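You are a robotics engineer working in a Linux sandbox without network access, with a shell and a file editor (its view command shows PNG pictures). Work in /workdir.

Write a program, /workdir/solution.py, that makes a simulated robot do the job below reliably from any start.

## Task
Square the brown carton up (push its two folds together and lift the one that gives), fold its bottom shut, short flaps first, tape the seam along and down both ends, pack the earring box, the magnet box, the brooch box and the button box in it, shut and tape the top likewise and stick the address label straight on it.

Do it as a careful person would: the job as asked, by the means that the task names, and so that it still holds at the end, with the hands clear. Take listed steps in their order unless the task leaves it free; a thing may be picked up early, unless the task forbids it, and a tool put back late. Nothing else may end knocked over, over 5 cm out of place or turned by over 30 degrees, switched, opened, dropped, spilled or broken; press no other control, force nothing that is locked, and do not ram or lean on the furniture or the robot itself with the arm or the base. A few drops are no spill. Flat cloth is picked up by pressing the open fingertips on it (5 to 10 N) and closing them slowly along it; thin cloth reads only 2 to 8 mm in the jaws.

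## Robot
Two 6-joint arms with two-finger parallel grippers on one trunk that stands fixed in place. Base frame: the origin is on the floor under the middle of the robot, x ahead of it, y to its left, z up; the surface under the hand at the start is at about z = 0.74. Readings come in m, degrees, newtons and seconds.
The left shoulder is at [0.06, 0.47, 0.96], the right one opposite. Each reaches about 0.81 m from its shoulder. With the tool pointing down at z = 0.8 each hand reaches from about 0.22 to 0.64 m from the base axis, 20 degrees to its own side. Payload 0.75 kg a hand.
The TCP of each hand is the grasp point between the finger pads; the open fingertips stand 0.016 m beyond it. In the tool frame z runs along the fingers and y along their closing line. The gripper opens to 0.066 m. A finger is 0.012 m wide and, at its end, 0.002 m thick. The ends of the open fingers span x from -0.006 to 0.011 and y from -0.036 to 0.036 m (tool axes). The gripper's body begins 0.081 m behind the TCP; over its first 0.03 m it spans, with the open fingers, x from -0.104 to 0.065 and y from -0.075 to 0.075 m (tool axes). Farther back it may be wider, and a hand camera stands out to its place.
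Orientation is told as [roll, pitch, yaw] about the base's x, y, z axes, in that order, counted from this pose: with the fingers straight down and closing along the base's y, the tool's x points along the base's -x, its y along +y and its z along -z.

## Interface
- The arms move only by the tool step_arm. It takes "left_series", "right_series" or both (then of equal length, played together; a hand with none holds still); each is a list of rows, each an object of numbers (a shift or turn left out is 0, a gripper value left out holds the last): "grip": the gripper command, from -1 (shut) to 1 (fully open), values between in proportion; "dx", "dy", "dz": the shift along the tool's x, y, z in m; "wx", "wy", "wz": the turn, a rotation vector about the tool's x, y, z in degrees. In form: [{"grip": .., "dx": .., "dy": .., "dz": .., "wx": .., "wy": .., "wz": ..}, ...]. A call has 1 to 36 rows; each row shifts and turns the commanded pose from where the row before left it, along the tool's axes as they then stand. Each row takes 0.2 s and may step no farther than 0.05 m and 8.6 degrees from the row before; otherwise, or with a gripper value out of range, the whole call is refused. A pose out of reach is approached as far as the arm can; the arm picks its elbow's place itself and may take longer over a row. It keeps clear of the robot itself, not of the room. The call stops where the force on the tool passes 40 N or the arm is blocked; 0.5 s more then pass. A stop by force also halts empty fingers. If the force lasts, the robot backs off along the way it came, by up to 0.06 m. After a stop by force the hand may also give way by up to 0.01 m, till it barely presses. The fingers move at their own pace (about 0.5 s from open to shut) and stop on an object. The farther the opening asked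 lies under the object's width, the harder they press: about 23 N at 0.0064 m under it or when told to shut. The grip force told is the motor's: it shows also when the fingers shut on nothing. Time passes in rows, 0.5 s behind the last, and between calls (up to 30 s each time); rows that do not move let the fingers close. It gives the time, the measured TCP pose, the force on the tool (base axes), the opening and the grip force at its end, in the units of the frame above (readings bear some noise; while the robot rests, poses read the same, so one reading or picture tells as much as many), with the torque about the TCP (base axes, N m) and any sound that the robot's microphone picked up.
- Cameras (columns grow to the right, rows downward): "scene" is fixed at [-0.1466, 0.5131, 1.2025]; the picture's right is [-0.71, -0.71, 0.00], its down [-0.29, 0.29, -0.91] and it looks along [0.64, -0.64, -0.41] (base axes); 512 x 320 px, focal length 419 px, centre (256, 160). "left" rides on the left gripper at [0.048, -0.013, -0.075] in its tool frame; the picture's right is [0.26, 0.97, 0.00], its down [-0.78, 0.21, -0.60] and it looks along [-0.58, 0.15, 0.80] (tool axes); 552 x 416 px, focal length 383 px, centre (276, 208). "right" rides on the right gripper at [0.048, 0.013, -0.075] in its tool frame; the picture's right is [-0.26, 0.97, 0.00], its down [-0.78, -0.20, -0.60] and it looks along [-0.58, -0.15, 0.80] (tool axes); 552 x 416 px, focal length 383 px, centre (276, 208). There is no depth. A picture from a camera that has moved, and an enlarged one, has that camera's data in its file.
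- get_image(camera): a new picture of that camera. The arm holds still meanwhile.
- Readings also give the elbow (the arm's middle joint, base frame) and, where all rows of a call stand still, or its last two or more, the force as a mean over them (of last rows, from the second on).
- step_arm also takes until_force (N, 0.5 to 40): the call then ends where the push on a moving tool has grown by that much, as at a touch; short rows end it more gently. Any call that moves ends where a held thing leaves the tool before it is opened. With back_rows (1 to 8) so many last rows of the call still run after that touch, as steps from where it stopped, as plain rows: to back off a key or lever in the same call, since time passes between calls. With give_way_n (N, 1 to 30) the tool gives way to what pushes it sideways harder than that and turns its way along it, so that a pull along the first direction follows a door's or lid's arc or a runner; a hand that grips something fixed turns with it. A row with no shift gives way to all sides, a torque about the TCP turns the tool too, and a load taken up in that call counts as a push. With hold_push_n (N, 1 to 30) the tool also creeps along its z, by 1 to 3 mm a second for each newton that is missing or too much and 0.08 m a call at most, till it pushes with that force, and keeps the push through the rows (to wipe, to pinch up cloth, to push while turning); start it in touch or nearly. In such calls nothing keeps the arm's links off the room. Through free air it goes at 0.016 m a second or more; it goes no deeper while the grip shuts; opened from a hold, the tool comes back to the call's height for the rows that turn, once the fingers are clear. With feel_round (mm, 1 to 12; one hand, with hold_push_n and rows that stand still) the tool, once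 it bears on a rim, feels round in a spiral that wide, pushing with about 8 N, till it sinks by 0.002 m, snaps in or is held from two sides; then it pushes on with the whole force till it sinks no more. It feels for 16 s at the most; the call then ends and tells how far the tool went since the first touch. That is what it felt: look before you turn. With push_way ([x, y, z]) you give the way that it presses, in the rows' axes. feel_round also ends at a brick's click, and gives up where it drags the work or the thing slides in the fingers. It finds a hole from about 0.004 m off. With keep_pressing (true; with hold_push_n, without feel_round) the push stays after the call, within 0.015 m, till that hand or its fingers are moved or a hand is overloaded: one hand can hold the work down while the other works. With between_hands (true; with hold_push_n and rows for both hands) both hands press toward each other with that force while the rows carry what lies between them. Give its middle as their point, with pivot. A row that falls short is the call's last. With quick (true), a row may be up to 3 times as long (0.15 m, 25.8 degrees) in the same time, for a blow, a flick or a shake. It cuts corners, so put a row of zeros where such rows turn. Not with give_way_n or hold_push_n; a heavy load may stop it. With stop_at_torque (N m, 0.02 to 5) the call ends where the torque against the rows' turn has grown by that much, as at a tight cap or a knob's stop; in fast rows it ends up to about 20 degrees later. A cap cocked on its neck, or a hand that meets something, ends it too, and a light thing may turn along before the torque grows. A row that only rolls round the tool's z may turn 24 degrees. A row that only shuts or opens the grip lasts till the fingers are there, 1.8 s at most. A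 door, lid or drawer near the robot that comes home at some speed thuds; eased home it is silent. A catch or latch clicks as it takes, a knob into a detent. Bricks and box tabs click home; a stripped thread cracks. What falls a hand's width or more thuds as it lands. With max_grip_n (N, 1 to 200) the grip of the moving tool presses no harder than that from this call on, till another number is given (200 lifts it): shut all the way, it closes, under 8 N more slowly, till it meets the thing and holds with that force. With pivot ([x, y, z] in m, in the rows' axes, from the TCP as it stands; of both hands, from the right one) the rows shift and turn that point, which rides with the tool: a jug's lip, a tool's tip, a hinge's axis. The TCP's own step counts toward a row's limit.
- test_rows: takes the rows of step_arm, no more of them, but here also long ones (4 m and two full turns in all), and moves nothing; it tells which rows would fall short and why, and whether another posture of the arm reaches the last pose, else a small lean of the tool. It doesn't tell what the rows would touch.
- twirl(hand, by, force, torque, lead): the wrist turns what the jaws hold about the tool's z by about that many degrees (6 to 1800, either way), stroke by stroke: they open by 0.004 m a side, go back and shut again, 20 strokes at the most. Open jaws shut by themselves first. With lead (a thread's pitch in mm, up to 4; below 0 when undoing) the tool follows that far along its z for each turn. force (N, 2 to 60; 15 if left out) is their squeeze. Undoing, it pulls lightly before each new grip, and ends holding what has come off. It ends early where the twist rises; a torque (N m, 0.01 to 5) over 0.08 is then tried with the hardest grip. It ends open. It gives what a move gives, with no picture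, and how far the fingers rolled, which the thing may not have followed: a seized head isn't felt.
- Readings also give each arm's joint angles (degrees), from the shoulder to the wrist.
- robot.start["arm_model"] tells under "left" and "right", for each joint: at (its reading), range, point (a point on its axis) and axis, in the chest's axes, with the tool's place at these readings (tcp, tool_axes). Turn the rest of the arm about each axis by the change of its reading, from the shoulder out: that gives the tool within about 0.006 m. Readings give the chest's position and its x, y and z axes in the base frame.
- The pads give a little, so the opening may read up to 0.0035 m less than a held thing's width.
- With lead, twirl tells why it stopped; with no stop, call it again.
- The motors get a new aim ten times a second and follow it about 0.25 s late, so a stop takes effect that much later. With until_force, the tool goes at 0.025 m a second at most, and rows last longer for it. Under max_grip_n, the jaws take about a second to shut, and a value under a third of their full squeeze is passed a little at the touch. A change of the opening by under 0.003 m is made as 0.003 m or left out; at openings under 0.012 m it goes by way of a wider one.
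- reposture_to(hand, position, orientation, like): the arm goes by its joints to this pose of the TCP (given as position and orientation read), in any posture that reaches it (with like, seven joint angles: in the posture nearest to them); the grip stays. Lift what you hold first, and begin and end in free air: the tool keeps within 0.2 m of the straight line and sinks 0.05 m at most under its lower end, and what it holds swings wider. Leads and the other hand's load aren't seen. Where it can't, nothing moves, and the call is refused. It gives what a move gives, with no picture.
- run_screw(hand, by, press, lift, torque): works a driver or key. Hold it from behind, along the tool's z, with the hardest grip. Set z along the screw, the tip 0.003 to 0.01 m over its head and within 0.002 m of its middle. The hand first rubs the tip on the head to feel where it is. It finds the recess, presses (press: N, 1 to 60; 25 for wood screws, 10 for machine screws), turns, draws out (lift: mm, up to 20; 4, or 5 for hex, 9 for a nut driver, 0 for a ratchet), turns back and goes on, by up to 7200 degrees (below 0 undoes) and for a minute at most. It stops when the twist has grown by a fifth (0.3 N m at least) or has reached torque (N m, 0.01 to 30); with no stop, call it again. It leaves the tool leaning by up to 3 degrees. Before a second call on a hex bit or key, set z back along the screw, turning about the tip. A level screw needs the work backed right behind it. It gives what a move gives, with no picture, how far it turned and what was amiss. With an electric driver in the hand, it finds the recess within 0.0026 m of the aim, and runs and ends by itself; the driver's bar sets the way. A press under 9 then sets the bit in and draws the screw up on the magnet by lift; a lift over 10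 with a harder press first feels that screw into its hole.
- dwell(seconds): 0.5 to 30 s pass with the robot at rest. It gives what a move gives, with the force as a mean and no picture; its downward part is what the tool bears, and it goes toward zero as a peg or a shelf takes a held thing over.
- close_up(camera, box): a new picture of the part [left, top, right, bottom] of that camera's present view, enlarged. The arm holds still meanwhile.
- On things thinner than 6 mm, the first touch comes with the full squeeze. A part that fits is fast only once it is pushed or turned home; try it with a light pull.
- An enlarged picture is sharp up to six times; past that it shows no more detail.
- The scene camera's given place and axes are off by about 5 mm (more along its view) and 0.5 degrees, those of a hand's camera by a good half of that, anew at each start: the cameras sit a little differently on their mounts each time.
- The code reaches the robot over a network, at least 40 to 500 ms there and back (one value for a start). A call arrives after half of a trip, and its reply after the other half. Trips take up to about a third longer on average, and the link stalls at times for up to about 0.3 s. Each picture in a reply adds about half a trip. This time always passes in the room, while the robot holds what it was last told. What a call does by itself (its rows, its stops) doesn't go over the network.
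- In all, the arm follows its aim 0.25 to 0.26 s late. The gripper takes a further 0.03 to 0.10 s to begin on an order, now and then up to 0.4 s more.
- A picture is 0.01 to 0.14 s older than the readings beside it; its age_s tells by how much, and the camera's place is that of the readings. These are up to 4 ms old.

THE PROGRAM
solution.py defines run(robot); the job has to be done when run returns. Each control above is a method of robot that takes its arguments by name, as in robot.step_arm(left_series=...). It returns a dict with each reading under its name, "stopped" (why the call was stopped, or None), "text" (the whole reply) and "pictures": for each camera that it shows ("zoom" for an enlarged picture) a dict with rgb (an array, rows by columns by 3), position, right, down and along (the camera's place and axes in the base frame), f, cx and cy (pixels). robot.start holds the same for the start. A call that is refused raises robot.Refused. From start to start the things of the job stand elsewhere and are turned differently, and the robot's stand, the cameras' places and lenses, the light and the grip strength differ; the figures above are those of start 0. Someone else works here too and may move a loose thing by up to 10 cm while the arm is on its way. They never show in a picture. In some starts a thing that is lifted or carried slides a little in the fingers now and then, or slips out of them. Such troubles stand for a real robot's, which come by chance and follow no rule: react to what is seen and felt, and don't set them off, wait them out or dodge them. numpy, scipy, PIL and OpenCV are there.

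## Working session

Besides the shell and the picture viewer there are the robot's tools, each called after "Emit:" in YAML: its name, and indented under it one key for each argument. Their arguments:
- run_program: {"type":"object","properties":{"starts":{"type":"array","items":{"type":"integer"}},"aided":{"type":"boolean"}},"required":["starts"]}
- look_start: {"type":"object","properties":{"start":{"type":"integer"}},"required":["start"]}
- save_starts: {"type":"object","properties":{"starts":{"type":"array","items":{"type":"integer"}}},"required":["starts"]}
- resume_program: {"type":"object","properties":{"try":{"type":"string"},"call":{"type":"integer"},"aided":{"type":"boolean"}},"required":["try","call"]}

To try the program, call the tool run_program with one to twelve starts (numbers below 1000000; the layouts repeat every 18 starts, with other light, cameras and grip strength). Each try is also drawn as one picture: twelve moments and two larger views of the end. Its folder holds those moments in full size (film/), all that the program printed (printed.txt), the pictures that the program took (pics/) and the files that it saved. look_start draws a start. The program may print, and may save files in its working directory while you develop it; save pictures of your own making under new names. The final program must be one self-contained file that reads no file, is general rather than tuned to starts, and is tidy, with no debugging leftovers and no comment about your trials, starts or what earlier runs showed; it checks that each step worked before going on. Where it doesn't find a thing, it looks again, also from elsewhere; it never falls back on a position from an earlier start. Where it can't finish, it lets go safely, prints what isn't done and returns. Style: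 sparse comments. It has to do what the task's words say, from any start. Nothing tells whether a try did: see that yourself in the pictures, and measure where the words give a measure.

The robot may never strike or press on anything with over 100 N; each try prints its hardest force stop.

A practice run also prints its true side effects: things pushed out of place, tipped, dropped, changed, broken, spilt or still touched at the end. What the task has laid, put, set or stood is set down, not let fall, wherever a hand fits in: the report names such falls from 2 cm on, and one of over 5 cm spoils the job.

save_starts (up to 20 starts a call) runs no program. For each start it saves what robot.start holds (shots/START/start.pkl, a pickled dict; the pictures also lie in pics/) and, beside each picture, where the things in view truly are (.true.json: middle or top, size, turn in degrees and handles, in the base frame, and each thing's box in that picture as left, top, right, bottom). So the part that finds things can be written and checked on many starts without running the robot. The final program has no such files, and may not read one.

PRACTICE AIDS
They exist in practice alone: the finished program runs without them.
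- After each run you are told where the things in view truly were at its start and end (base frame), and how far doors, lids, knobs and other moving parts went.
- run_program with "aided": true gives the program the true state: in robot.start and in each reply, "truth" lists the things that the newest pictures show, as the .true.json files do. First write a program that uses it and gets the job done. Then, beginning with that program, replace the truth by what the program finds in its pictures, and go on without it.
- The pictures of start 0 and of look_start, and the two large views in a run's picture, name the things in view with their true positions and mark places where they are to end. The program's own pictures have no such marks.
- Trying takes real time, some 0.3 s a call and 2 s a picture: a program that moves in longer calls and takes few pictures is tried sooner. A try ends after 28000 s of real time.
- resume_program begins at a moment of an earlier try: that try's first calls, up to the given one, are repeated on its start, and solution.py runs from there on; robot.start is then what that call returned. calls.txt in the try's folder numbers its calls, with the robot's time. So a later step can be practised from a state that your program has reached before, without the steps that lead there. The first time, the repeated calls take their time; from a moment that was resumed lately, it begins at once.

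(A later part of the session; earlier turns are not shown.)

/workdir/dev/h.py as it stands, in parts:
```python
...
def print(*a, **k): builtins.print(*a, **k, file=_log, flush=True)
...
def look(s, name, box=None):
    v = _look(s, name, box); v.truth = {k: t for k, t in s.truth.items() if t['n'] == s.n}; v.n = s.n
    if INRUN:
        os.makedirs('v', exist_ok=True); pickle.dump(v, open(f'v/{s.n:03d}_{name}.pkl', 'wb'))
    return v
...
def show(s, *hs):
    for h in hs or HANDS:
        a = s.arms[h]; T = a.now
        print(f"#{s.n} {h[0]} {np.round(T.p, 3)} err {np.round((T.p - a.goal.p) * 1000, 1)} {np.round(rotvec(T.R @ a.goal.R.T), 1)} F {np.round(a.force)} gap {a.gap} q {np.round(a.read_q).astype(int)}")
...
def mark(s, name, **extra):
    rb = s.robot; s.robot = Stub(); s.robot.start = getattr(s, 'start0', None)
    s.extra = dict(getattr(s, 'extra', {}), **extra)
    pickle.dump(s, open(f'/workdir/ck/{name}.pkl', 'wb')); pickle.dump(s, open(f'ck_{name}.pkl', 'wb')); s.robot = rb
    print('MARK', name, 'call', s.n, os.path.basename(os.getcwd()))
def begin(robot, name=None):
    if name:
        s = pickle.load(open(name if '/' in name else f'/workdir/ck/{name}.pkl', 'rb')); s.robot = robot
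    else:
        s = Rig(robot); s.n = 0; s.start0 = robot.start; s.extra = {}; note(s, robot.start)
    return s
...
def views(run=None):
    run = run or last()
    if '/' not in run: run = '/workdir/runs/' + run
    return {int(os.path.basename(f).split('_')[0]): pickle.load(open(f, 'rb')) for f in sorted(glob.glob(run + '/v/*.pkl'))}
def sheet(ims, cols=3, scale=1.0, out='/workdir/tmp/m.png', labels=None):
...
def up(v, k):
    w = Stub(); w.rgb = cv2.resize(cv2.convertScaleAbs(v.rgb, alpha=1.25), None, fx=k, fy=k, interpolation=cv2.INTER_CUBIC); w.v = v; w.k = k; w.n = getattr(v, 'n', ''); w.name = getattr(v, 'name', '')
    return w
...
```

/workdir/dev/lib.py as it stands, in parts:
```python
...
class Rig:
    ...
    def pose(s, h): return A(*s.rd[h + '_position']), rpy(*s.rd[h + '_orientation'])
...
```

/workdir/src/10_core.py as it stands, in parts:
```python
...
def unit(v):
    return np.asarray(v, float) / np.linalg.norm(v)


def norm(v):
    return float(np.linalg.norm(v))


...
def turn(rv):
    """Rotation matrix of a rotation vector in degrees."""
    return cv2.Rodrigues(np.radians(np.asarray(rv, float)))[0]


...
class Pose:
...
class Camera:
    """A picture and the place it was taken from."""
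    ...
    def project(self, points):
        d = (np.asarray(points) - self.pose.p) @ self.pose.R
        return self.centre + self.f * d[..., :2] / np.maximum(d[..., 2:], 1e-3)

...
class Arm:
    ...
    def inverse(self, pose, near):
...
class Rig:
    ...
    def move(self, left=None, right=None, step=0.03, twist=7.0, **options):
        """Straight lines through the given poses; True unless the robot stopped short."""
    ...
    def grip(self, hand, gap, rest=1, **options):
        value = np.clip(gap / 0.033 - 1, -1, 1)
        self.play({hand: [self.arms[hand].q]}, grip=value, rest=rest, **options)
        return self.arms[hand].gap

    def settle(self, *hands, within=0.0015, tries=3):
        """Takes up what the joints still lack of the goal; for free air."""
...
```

View /workdir/tmp/m.png

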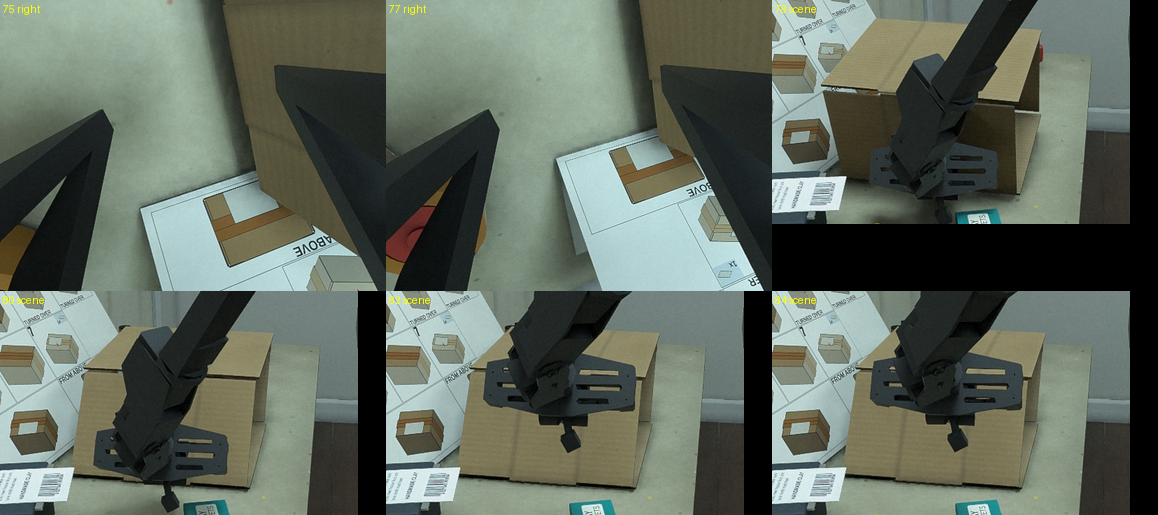

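```bash
cd /workdir; cp ck/sq3.pkl ck/sq3_022.pkl
cat >> dev/h.py <<'E'
def cam_mount(g, hand):
    a0 = Pose(g.start0[hand + '_position'], rpy(*g.start0[hand + '_orientation']))
    return a0.inv @ Camera(g.start0['pictures'][hand]).pose @ g.arms[hand].mount
def shot(g, hand, p, half):
    a = g.arms[hand]; v = Camera(g.start0['pictures'][hand]); v.pose = a.now @ cam_mount(g, hand)
    c = v.project(p); r = v.f * half / norm(p - v.pose.p)
    return g.look(hand, [max(0, c[0] - 1.33 * r), max(0, c[1] - r), min(552, c[0] + 1.33 * r), min(416, c[1] + r)])
def gaze(g, hand, R, at, dist):
    """tool pose with axes R whose camera sees `at` between the fingertips"""
    M = cam_mount(g, hand); d = unit(vec(-0.012, 0, 0.016) - M.p)
    return Pose(at - R @ (M.p + d * dist), R)
E
cat > solution.py <<'E'
import sys; sys.path.insert(0, '/workdir/dev')
from h import *
def run(robot):
    g = begin(robot, 'cal1')
    G = Pose((0.496, -0.439, 0.769), turn(Z * 8))
    for R, p, d, half in ((rpy(0, 25, 8), (0.0, 0, 0), 0.33, 0.13), (rpy(0, 12, 8), (0.11, 0, 0), 0.2, 0.05), (rpy(0, -5, 8), (-0.03, 0, 0), 0.2, 0.07),
                          (rpy(0, -10, -70), (0.11, 0, 0), 0.22, 0.055), (rpy(0, -10, 70), (0.11, 0, 0), 0.22, 0.055), (rpy(0, -15, -75), (-0.04, 0, 0), 0.22, 0.08)):
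        T = gaze(g, 'right', R, G @ vec(*p), d); print(T.p, g.right.inverse(T, g.right.q))
        try:
            g.move(right=[g.right.goal + Z * 0.03, T + Z * 0.03, T], rest=2)
        except Trouble as e: print(e); continue
        show(g, 'right'); shot(g, 'right', G @ vec(*p), half)
    print(g.truth['red tape gun'])
E
```

```text
(no output)
```

Emit:
resume_program:
  try: "010_start1"
  call: 31
  aided: true

```text
start 1: the program ran to its end; ended at 86 s after 12 calls; force stops 0; side effects: none; picture: runs/023_start1/film.png
truly, at the start (base frame, m): brown carton middle [0.426, -0.021, 0.742], turned -97.0 degrees; earring box middle [0.309, 0.33, 0.753], turned -161.0 degrees; brown carton inside top [0.384, -0.016, 0.818], turned -97.0 degrees; magnet box middle [0.36, 0.175, 0.755], turned -72.0 degrees; brooch box middle [0.467, 0.209, 0.752], turned 169.0 degrees; button box middle [0.445, 0.319, 0.754], turned 4.0 degrees; address label middle [0.567, 0.21, 0.815], turned -76.0 degrees; brown carton front bottom flap middle [0.34, -0.011, 0.742], turned to 0.0 degrees (shut 90.0, open 0.0); brown carton left bottom flap middle [0.348, 0.018, 0.748], turned to 0.0 degrees (shut 90.0, open 0.0); brown carton back bottom flap middle [0.323, -0.16, 0.751], turned to 0.0 degrees (shut 90.0, open 0.0); brown carton left wall middle [0.43, 0.009, 0.748], turned to 2.0 degrees (shut 90.0, open 0.0); brown carton back wall middle [0.409, -0.17, 0.751], turned to 178.0 degrees (shut 90.0, open 0.0); brown carton left top flap middle [0.511, -0.001, 0.748], turned to 0.0 degrees (shut 90.0, open 0.0); brown carton front top flap middle [0.512, -0.031, 0.742], turned to 0.0 degrees (shut 90.0, open 0.0); brown carton back top flap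 middle [0.495, -0.18, 0.751], turned to 0.0 degrees (shut 90.0, open 0.0); carton leaflet middle [0.684, -0.096, 0.873], turned -101.0 degrees
truly, at the end (base frame, m): brown carton middle [0.426, -0.021, 0.742], turned -97.0 degrees; earring box middle [0.309, 0.33, 0.753], turned -161.0 degrees; brown carton inside top [0.384, -0.016, 0.818], turned -97.0 degrees; magnet box middle [0.36, 0.175, 0.755], turned -72.0 degrees; brooch box middle [0.467, 0.209, 0.752], turned 169.0 degrees; button box middle [0.445, 0.319, 0.754], turned 4.0 degrees; address label middle [0.567, 0.21, 0.815], turned -76.0 degrees; red tape gun middle [0.496, -0.439, 0.769], turned 8.0 degrees; brown carton back top flap middle [0.495, -0.18, 0.751], turned to 0.0 degrees (shut 90.0, open 0.0); brown carton back wall middle [0.409, -0.17, 0.751], turned to 178.0 degrees (shut 90.0, open 0.0); brown carton back bottom flap middle [0.323, -0.16, 0.751], turned to 0.0 degrees (shut 90.0, open 0.0); brown carton left bottom flap middle [0.348, 0.018, 0.748], turned to 0.0 degrees (shut 90.0, open 0.0); brown carton left wall middle [0.43, 0.009, 0.748], turned to 2.0 degrees (shut 90.0, open 0.0); label feeder middle [0.593, 0.217, 0.777], turned -76.0 degrees; brown carton front bottom flap middle [0.34, -0.011, 0.742], turned to 0.0 degrees (shut 90.0, open 0.0); brown carton front top flap middle [0.512, -0.031, 0.742], turned to 0.0 degrees (shut 90.0, open 0.0)
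truly, parts that move: brown carton front bottom flap turns from 90 (shut) to 0 (open) degrees: 0 at the start, 0 to 0 on the way, 0 at the end; brown carton left bottom flap turns from 90 (shut) to 0 (open) degrees: 0 at the start, 0 to 0 on the way, 0 at the end; brown carton back bottom flap turns from 90 (shut) to 0 (open) degrees: 0 at the start, 0 to 0 on the way, 0 at the end; brown carton left wall turns from 90 (shut) to 0 (open) degrees: 2 at the start, 2 to 2 on the way, 2 at the end; brown carton back wall turns from 90 (shut) to 0 (open) degrees: 178 at the start, 178 to 178 on the way, 178 at the end; brown carton left top flap turns from 90 (shut) to 0 (open) degrees: 0 at the start, 0 to 0 on the way, 0 at the end; brown carton front top flap turns from 90 (shut) to 0 (open) degrees: 0 at the start, 0 to 0 on the way, 0 at the end; brown carton back top flap turns from 90 (shut) to 0 (open) degrees: 0 at the start, 0 to 0 on the way, 0 at the end
```

```bash
cd /workdir; cat $(dev/L)/log.txt; python3 - <<'E'
import sys; sys.path.insert(0,'dev')
from h import *
V=views(); ks=sorted(V); print(ks); sheet([up(V[k],1).rgb for k in ks],3,1.0)
E
```

```text
[ 0.4567 -0.4149  1.0035] [  7.9242  26.034   67.4972  -0.0344 111.4688  -0.0813]
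#32 r [ 0.455 -0.416  1.006] err [-1.2 -1.2  2.3] [-0.1 -0.4 -0. ] F [2. 1. 4.] gap 0.0659 q [  7  25  68   3 110   1]
[ 0.5631 -0.4175  0.8694] [ 6.1108 44.9773 57.4807 -0.3927 89.5357 -1.8448]
#34 r [ 0.564 -0.419  0.873] err [ 1.2 -1.   3.5] [ 0.1 -0.3  0. ] F [3. 0. 4.] gap 0.0659 q [ 5 45 57  3 88  0]
[ 0.3971 -0.4408  0.8532] [  4.7772   6.9239 124.4042   0.4065  43.6805  -3.5045]
#36 r [ 0.399 -0.44   0.853] err [2.  1.3 0.2] [-0.1 -0.2 -0. ] F [ 1. -0.  5.] gap 0.0659 q [  4   7 124   4  42  -2]
[ 0.5883 -0.3352  0.8613] [ 17.9626  44.2564  60.155  -10.3279  75.4586  90.5509]
#38 r [ 0.589 -0.335  0.866] err [0.3 0.4 4.8] [ 0.3 -0.4 -0.1] F [2. 0. 7.] gap 0.0655 q [17 44 61 -7 74 92]
[ 0.5608 -0.5022  0.8613] [ -7.5498  33.8924  79.1101  10.7647  65.2099 -81.9217]
#40 r [ 0.562 -0.503  0.864] err [ 1.3 -0.8  2.4] [-0.1 -0.2  0.2] F [2. 1. 4.] gap 0.0659 q [ -8  34  79  14  64 -81]
[ 0.4455 -0.3475  0.8533] [  24.8664   21.1404  103.7723  -17.3242   58.905  -250.6411]
#42 r [ 0.446 -0.348  0.854] err [ 0.2 -0.6  1. ] [ 0.4 -0.1 -0. ] F [2. 0. 4.] gap 0.0659 q [ 24  21 104 -13  57 111]
{'name': 'red tape gun', 'centre': [0.496, -0.439, 0.769], 'size': [0.307, 0.125, 0.058], 'yaw': 8.0, 'tilt': 0, 'foot_top_z': [0.74, 0.798], 'handles': [[0.406, -0.469, 0.769]], 'n': 43}
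[33, 35, 37, 39, 41, 43]
```

View /workdir/tmp/m.png

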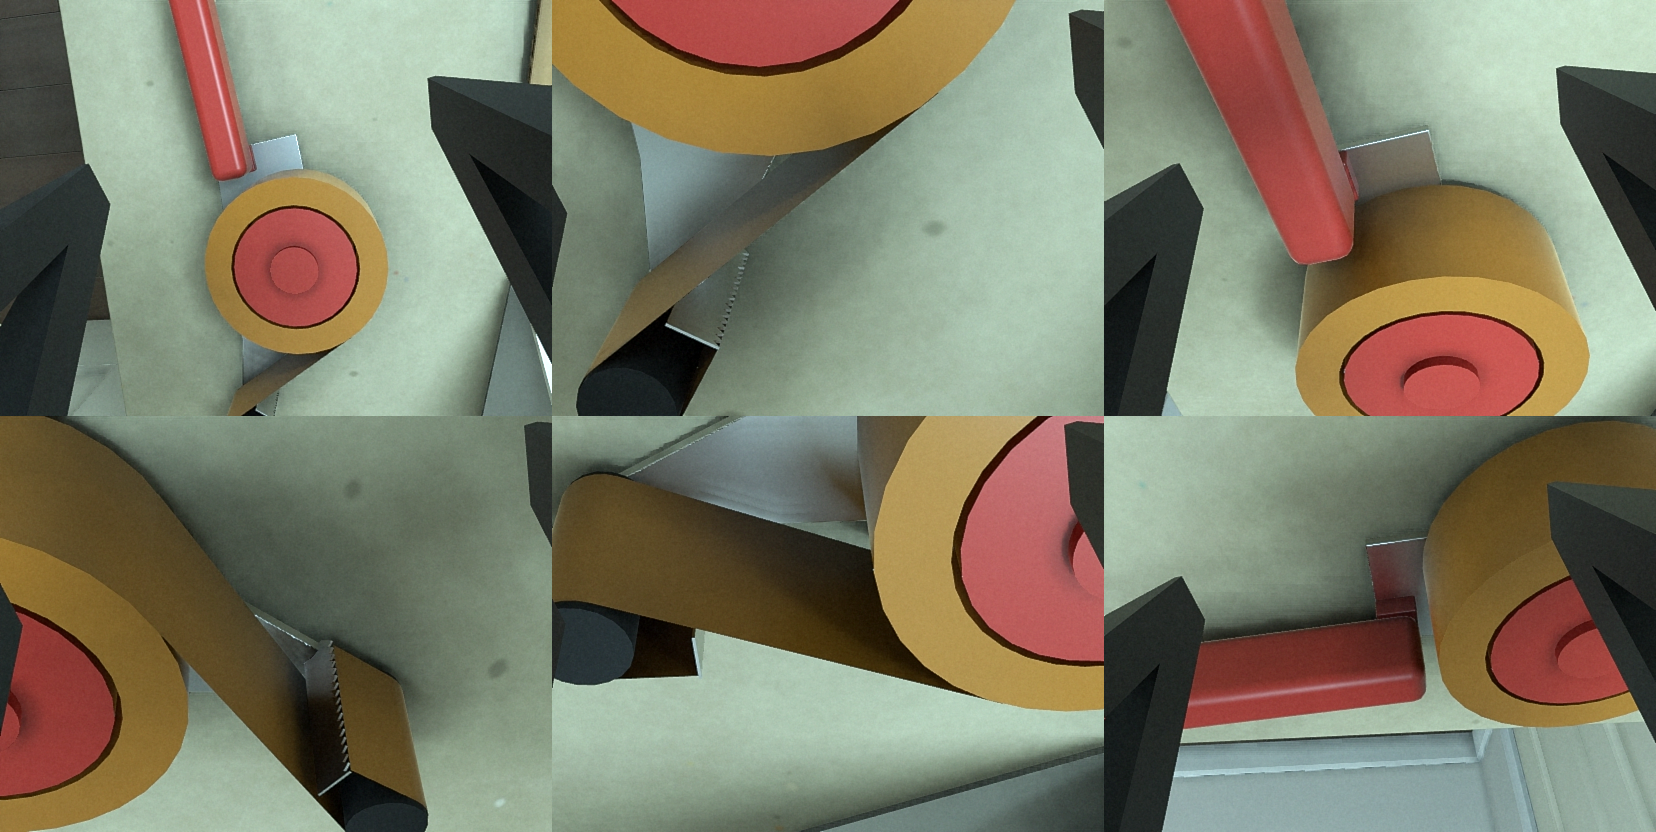

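```bash
cd /workdir; cat >> dev/h.py <<'E'
def rect(v, T, z, x0, x1, y0, y1, res=0.0005, grid=0.02):
    xs = np.arange(x0, x1, res); ys = np.arange(y1, y0, -res)
    P = np.stack([*np.meshgrid(xs, ys), np.full((len(ys), len(xs)), z)], -1)
    uv = v.project(T @ P).astype(np.float32)
    im = cv2.remap(cv2.convertScaleAbs(v.rgb, alpha=1.25), uv[..., 0], uv[..., 1], cv2.INTER_LINEAR)
    if grid:
        for x in np.arange(np.ceil(x0 / grid), x1 / grid) * grid:
            c = int(round((x - x0) / res)); im[::3, min(c, im.shape[1] - 1)] = (0, 255, 255); cv2.putText(im, f'{x*1000:.0f}', (c + 1, 9), 0, 0.3, (255, 255, 0))
        for y in np.arange(np.ceil(y0 / grid), y1 / grid) * grid:
            c = int(round((y1 - y) / res)); im[min(c, im.shape[0] - 1), ::3] = (0, 255, 255); cv2.putText(im, f'{y*1000:.0f}', (0, c - 1), 0, 0.3, (255, 255, 0))
    return im
E
python3 - <<'E'
import sys; sys.path.insert(0,'dev')
from h import *
V=views(); G=Pose((0.496,-0.439,0.743),turn(Z*8))
sheet([rect(V[33],G,0.054,-0.16,0.17,-0.07,0.07),rect(V[37],G,0.044,-0.16,0.17,-0.07,0.07),rect(V[35],G,0.054,0.06,0.17,-0.05,0.02,0.0002,0.01),rect(V[41],G,0.054,0.06,0.17,-0.05,0.02,0.0002,0.01),rect(V[39],G,0.054,0.06,0.17,-0.05,0.02,0.0002,0.01),rect(V[35],G,0.002,0.06,0.17,-0.05,0.02,0.0002,0.01)],2,1.0)
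E
```

```text
(no output)
```

View /workdir/tmp/m.png

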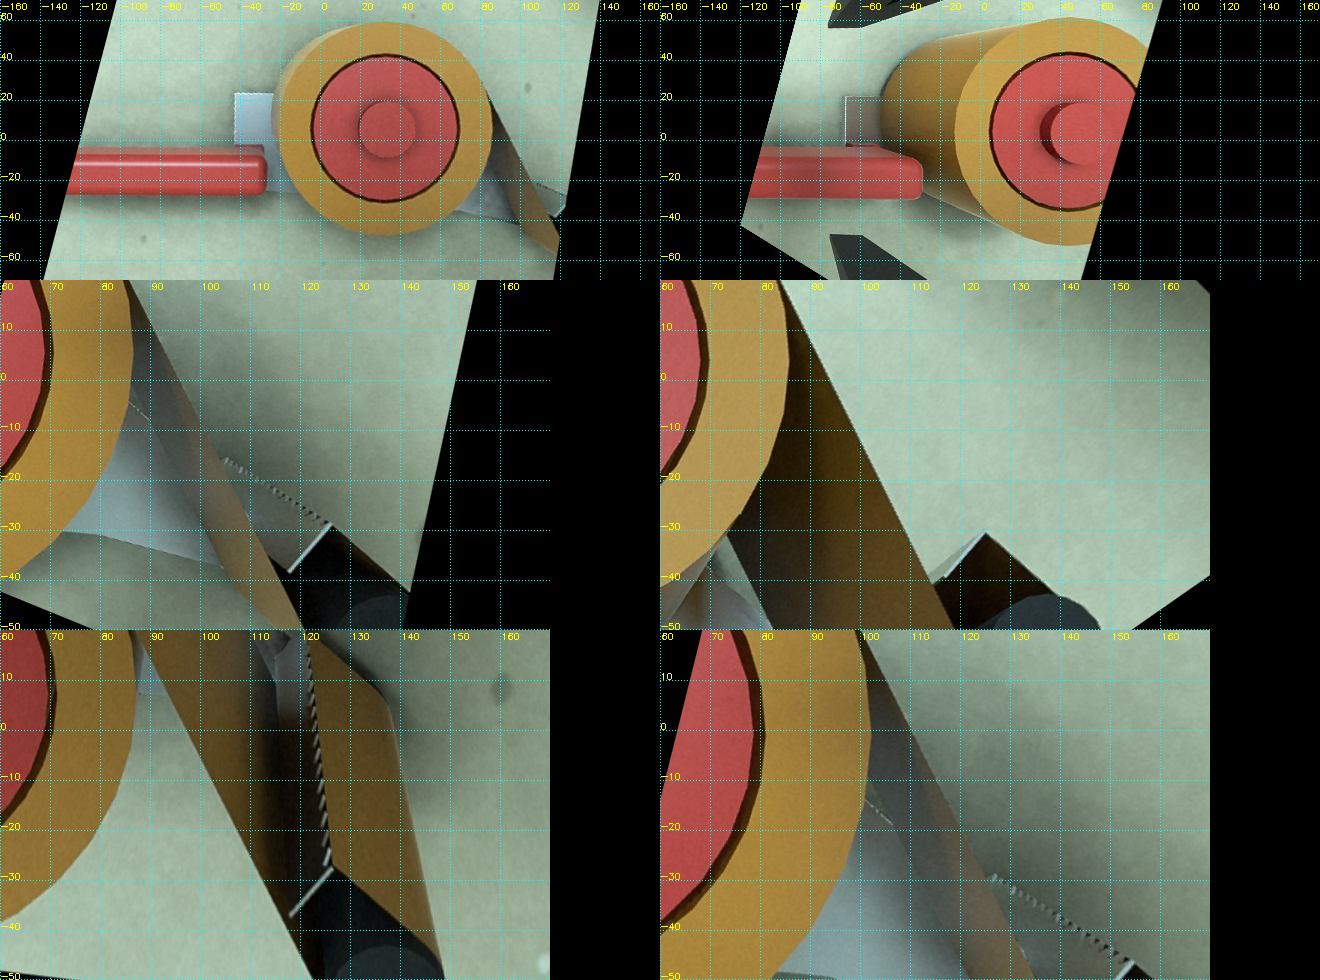

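```bash
cd /workdir
cat > solution.py <<'E'
import sys; sys.path.insert(0, '/workdir/dev')
from h import *
ROLLER = vec(0.134, -0.056, 0)
def gun(g, tag=''):
    t = g.truth['red tape gun']; print('  ', tag, {k: v for k, v in t.items() if k not in ('name',)}, 'pred', g.right.now @ HOLD.inv.p)
HOLD = Pose((-0.047, -0.017, -0.005), DOWN)
def use(p, down, d):
    """tool pose: roller centre at p, gun x tilted `down` deg from travel dir d (90 = straight down)"""
    a = np.radians(down); x = d * np.cos(a) - Z * np.sin(a); z = np.cross(Z, d); R = np.stack([x, np.cross(z, x), z], 1)
    return Pose(p - R @ ROLLER, R) @ HOLD
def run(robot):
    g = begin(robot, 'cal1')
    G = Pose((0.496, -0.439, 0.772), turn(Z * 8))
    T = G @ HOLD
    g.move(left=Pose((0.3, 0.3, 1.05), DOWN), right=T + Z * 0.15, grip=dict(right=0.5))
    g.move(right=T + Z * 0.04, rest=1); g.settle('right'); g.move(right=T, rest=1); show(g, 'right')
    print(g.grip('right', 0, rest=4), g.reading['right_finger_force']); g.look('right'); gun(g)
    g.move(right=T + Z * 0.03, step=0.01, rest=2); show(g, 'right'); g.look('right'); gun(g)
    g.move(right=T + Z * 0.2, step=0.02, rest=2); show(g, 'right'); g.look('right'); gun(g)
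    U = use(vec(0.48, -0.1, 0.85), 102, -X); print(U.p, U.R)
    g.move(right=U, step=0.02, twist=5, rest=2); show(g, 'right'); g.look('right'); gun(g); g.look('scene')
    mark(g, 'gun0')
E
```

```text
(no output)
```

Emit:
resume_program:
  try: "010_start1"
  call: 31
  aided: true

```text
start 1: the program ran to its end; ended at 80 s after 13 calls; force stops 0; side effects: order gun is still touched; order gun does not stay where it was left; picture: runs/024_start1/film.png
truly, at the start (base frame, m): brown carton middle [0.426, -0.021, 0.742], turned -97.0 degrees; earring box middle [0.309, 0.33, 0.753], turned -161.0 degrees; brown carton inside top [0.384, -0.016, 0.818], turned -97.0 degrees; magnet box middle [0.36, 0.175, 0.755], turned -72.0 degrees; brooch box middle [0.467, 0.209, 0.752], turned 169.0 degrees; button box middle [0.445, 0.319, 0.754], turned 4.0 degrees; address label middle [0.567, 0.21, 0.815], turned -76.0 degrees; brown carton front bottom flap middle [0.34, -0.011, 0.742], turned to 0.0 degrees (shut 90.0, open 0.0); brown carton left bottom flap middle [0.348, 0.018, 0.748], turned to 0.0 degrees (shut 90.0, open 0.0); brown carton back bottom flap middle [0.323, -0.16, 0.751], turned to 0.0 degrees (shut 90.0, open 0.0); brown carton left wall middle [0.43, 0.009, 0.748], turned to 2.0 degrees (shut 90.0, open 0.0); brown carton back wall middle [0.409, -0.17, 0.751], turned to 178.0 degrees (shut 90.0, open 0.0); brown carton left top flap middle [0.511, -0.001, 0.748], turned to 0.0 degrees (shut 90.0, open 0.0); brown carton front top flap middle [0.512, -0.031, 0.742], turned to 0.0 degrees (shut 90.0, open 0.0); brown carton back top flap middle [0.495, -0.18, 0.751], turned to 0.0 degrees (shut 90.0, open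 0.0); carton leaflet middle [0.684, -0.096, 0.873], turned -101.0 degrees
truly, at the end (base frame, m): brown carton middle [0.426, -0.021, 0.742], turned -97.0 degrees; earring box middle [0.309, 0.33, 0.753], turned -161.0 degrees; brown carton inside top [0.384, -0.016, 0.818], turned -97.0 degrees; magnet box middle [0.36, 0.175, 0.755], turned -72.0 degrees; brooch box middle [0.467, 0.209, 0.752], turned 169.0 degrees; button box middle [0.445, 0.319, 0.754], turned 4.0 degrees; address label middle [0.567, 0.21, 0.815], turned -76.0 degrees; red tape gun middle [0.509, -0.065, 0.979], turned 76.0 degrees; carton leaflet middle [0.684, -0.096, 0.873], turned -101.0 degrees; brown carton back top flap middle [0.495, -0.18, 0.751], turned to 0.0 degrees (shut 90.0, open 0.0); brown carton front top flap middle [0.512, -0.031, 0.742], turned to 0.0 degrees (shut 90.0, open 0.0); brown carton left top flap middle [0.511, -0.001, 0.748], turned to 0.0 degrees (shut 90.0, open 0.0); brown carton back wall middle [0.409, -0.17, 0.751], turned to 178.0 degrees (shut 90.0, open 0.0); brown carton left wall middle [0.43, 0.009, 0.748], turned to 2.0 degrees (shut 90.0, open 0.0); brown carton back bottom flap middle [0.323, -0.16, 0.751], turned to 0.0 degrees (shut 90.0, open 0.0); brown carton left bottom flap middle [0.348, 0.018, 0.748], turned to 0.0 degrees (shut 90.0, open 0.0)
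truly, parts that move: brown carton front bottom flap turns from 90 (shut) to 0 (open) degrees: 0 at the start, 0 to 0 on the way, 0 at the end; brown carton left bottom flap turns from 90 (shut) to 0 (open) degrees: 0 at the start, 0 to 0 on the way, 0 at the end; brown carton back bottom flap turns from 90 (shut) to 0 (open) degrees: 0 at the start, 0 to 0 on the way, 0 at the end; brown carton left wall turns from 90 (shut) to 0 (open) degrees: 2 at the start, 2 to 2 on the way, 2 at the end; brown carton back wall turns from 90 (shut) to 0 (open) degrees: 178 at the start, 178 to 178 on the way, 178 at the end; brown carton left top flap turns from 90 (shut) to 0 (open) degrees: 0 at the start, 0 to 0 on the way, 0 at the end; brown carton front top flap turns from 90 (shut) to 0 (open) degrees: 0 at the start, 0 to 0 on the way, 0 at the end; brown carton back top flap turns from 90 (shut) to 0 (open) degrees: 0 at the start, 0 to 0 on the way, 0 at the end
```

```bash
cd /workdir; cat $(dev/L)/log.txt $(dev/L)/printed.txt; dev/sv -c 3 -s 0.8 -6
```

```text
#35 r [ 0.452 -0.463  0.766] err [-0.1 -0.9 -1.3] [-0.1 -0.2 -0.2] F [ 2. -0.  5.] gap 0.0499 q [  0  29 111   3  39  -5]
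0.0218 28.3
    {'centre': [0.496, -0.437, 0.769], 'size': [0.307, 0.125, 0.058], 'yaw': 7.0, 'tilt': 0, 'foot_top_z': [0.74, 0.798], 'handles': [[0.405, -0.466, 0.769]], 'n': 37} pred [ 0.4953 -0.4406  0.7698]
#38 r [ 0.447 -0.464  0.786] err [ -4.4  -1.5 -11. ] [-0.1  1.7 -0.4] F [ -0.  -1. -12.] gap 0.0218 q [  0  26 110   3  44  -5]
    {'centre': [0.493, -0.436, 0.784], 'size': [0.307, 0.125, 0.058], 'yaw': 8.0, 'tilt': 6, 'foot_top_z': [0.737, 0.831], 'handles': [[0.404, -0.467, 0.795]], 'n': 39} pred [ 0.4919 -0.4408  0.7896]
#40 r [ 0.453 -0.465  0.957] err [  0.8  -2.9 -10.1] [-0.5  1.5 -0.7] F [  4.  -1. -11.] gap 0.0218 q [ 0 10 97  3 73 -5]
    {'centre': [0.496, -0.438, 0.927], 'size': [0.307, 0.125, 0.058], 'yaw': 7.0, 'tilt': 39, 'foot_top_z': [0.807, 1.047], 'handles': [[0.427, -0.464, 0.986]], 'n': 41} pred [ 0.4972 -0.4424  0.9606]
[ 0.4805 -0.095   1.0352] [[-0.2079  0.9781  0.    ]
 [ 0.      0.      1.    ]
 [ 0.9781  0.2079  0.    ]]
#42 r [ 0.482 -0.097  1.023] err [  1.5  -2.  -12.4] [-1.2  1.2  0.1] F [-1. -2.  1.] gap 0.0218 q [ 21  30  92 105  69  46]
    {'centre': [0.509, -0.065, 0.979], 'size': [0.307, 0.125, 0.058], 'yaw': 76.0, 'tilt': 125, 'foot_top_z': [0.828, 1.13], 'handles': [[0.479, -0.12, 1.05]], 'n': 43} pred [ 0.5075 -0.1028  0.9799]
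MARK gun0 call 44 024_start1
[37, 39, 41, 43, 44]
```

View /workdir/tmp/m.png

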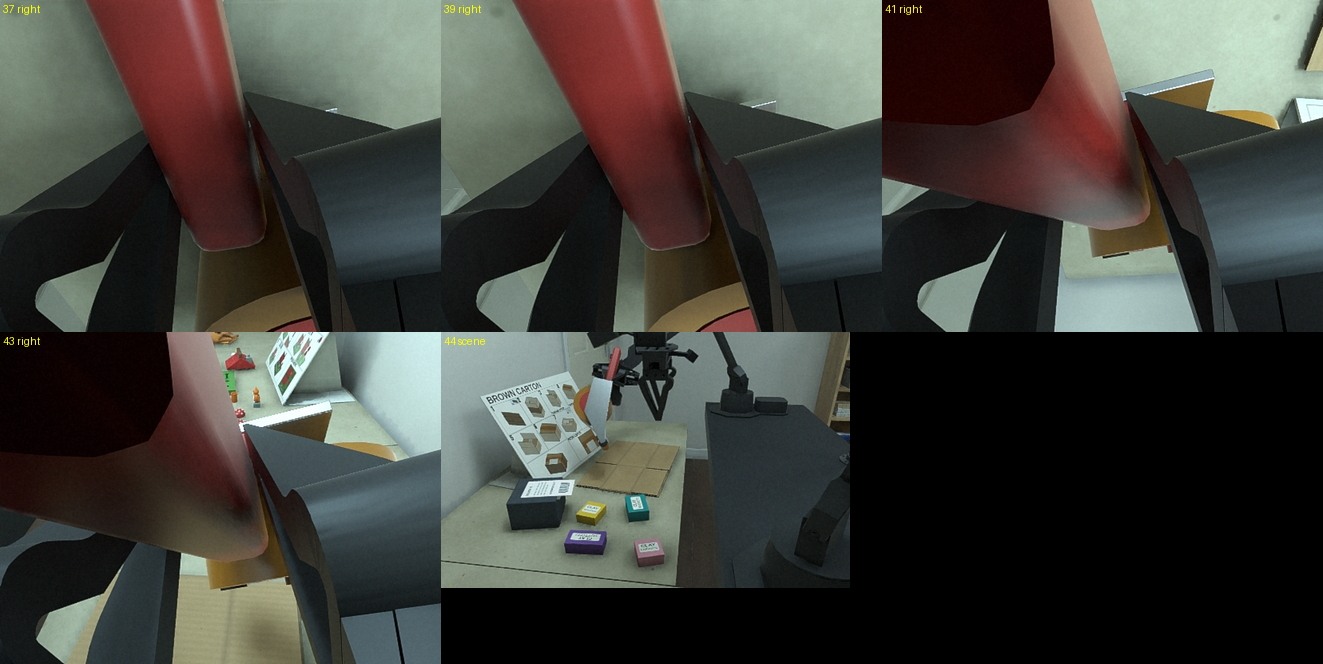

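```bash
cd /workdir; ls; wc -l src/* dev/*.py; cat solution.py
```

```text
ck
dev
pics
runs
shots
solution.py
src
start0
tmp
  325 src/10_core.py
  155 src/20_calib.py
   71 dev/ba0.py
   45 dev/ba1.py
   25 dev/base0.py
    4 dev/build.py
   57 dev/design.py
  112 dev/h.py
  136 dev/lib.py
   17 dev/mont.py
   19 dev/ov.py
   17 dev/plot.py
   31 dev/tcal.py
 1014 total
import sys; sys.path.insert(0, '/workdir/dev')
from h import *
ROLLER = vec(0.134, -0.056, 0)
def gun(g, tag=''):
    t = g.truth['red tape gun']; print('  ', tag, {k: v for k, v in t.items() if k not in ('name',)}, 'pred', g.right.now @ HOLD.inv.p)
HOLD = Pose((-0.047, -0.017, -0.005), DOWN)
def use(p, down, d):
    """tool pose: roller centre at p, gun x tilted `down` deg from travel dir d (90 = straight down)"""
    a = np.radians(down); x = d * np.cos(a) - Z * np.sin(a); z = np.cross(Z, d); R = np.stack([x, np.cross(z, x), z], 1)
    return Pose(p - R @ ROLLER, R) @ HOLD
def run(robot):
    g = begin(robot, 'cal1')
    G = Pose((0.496, -0.439, 0.772), turn(Z * 8))
    T = G @ HOLD
    g.move(left=Pose((0.3, 0.3, 1.05), DOWN), right=T + Z * 0.15, grip=dict(right=0.5))
    g.move(right=T + Z * 0.04, rest=1); g.settle('right'); g.move(right=T, rest=1); show(g, 'right')
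    print(g.grip('right', 0, rest=4), g.reading['right_finger_force']); g.look('right'); gun(g)
    g.move(right=T + Z * 0.03, step=0.01, rest=2); show(g, 'right'); g.look('right'); gun(g)
    g.move(right=T + Z * 0.2, step=0.02, rest=2); show(g, 'right'); g.look('right'); gun(g)
    U = use(vec(0.48, -0.1, 0.85), 102, -X); print(U.p, U.R)
    g.move(right=U, step=0.02, twist=5, rest=2); show(g, 'right'); g.look('right'); gun(g); g.look('scene')
    mark(g, 'gun0')
```

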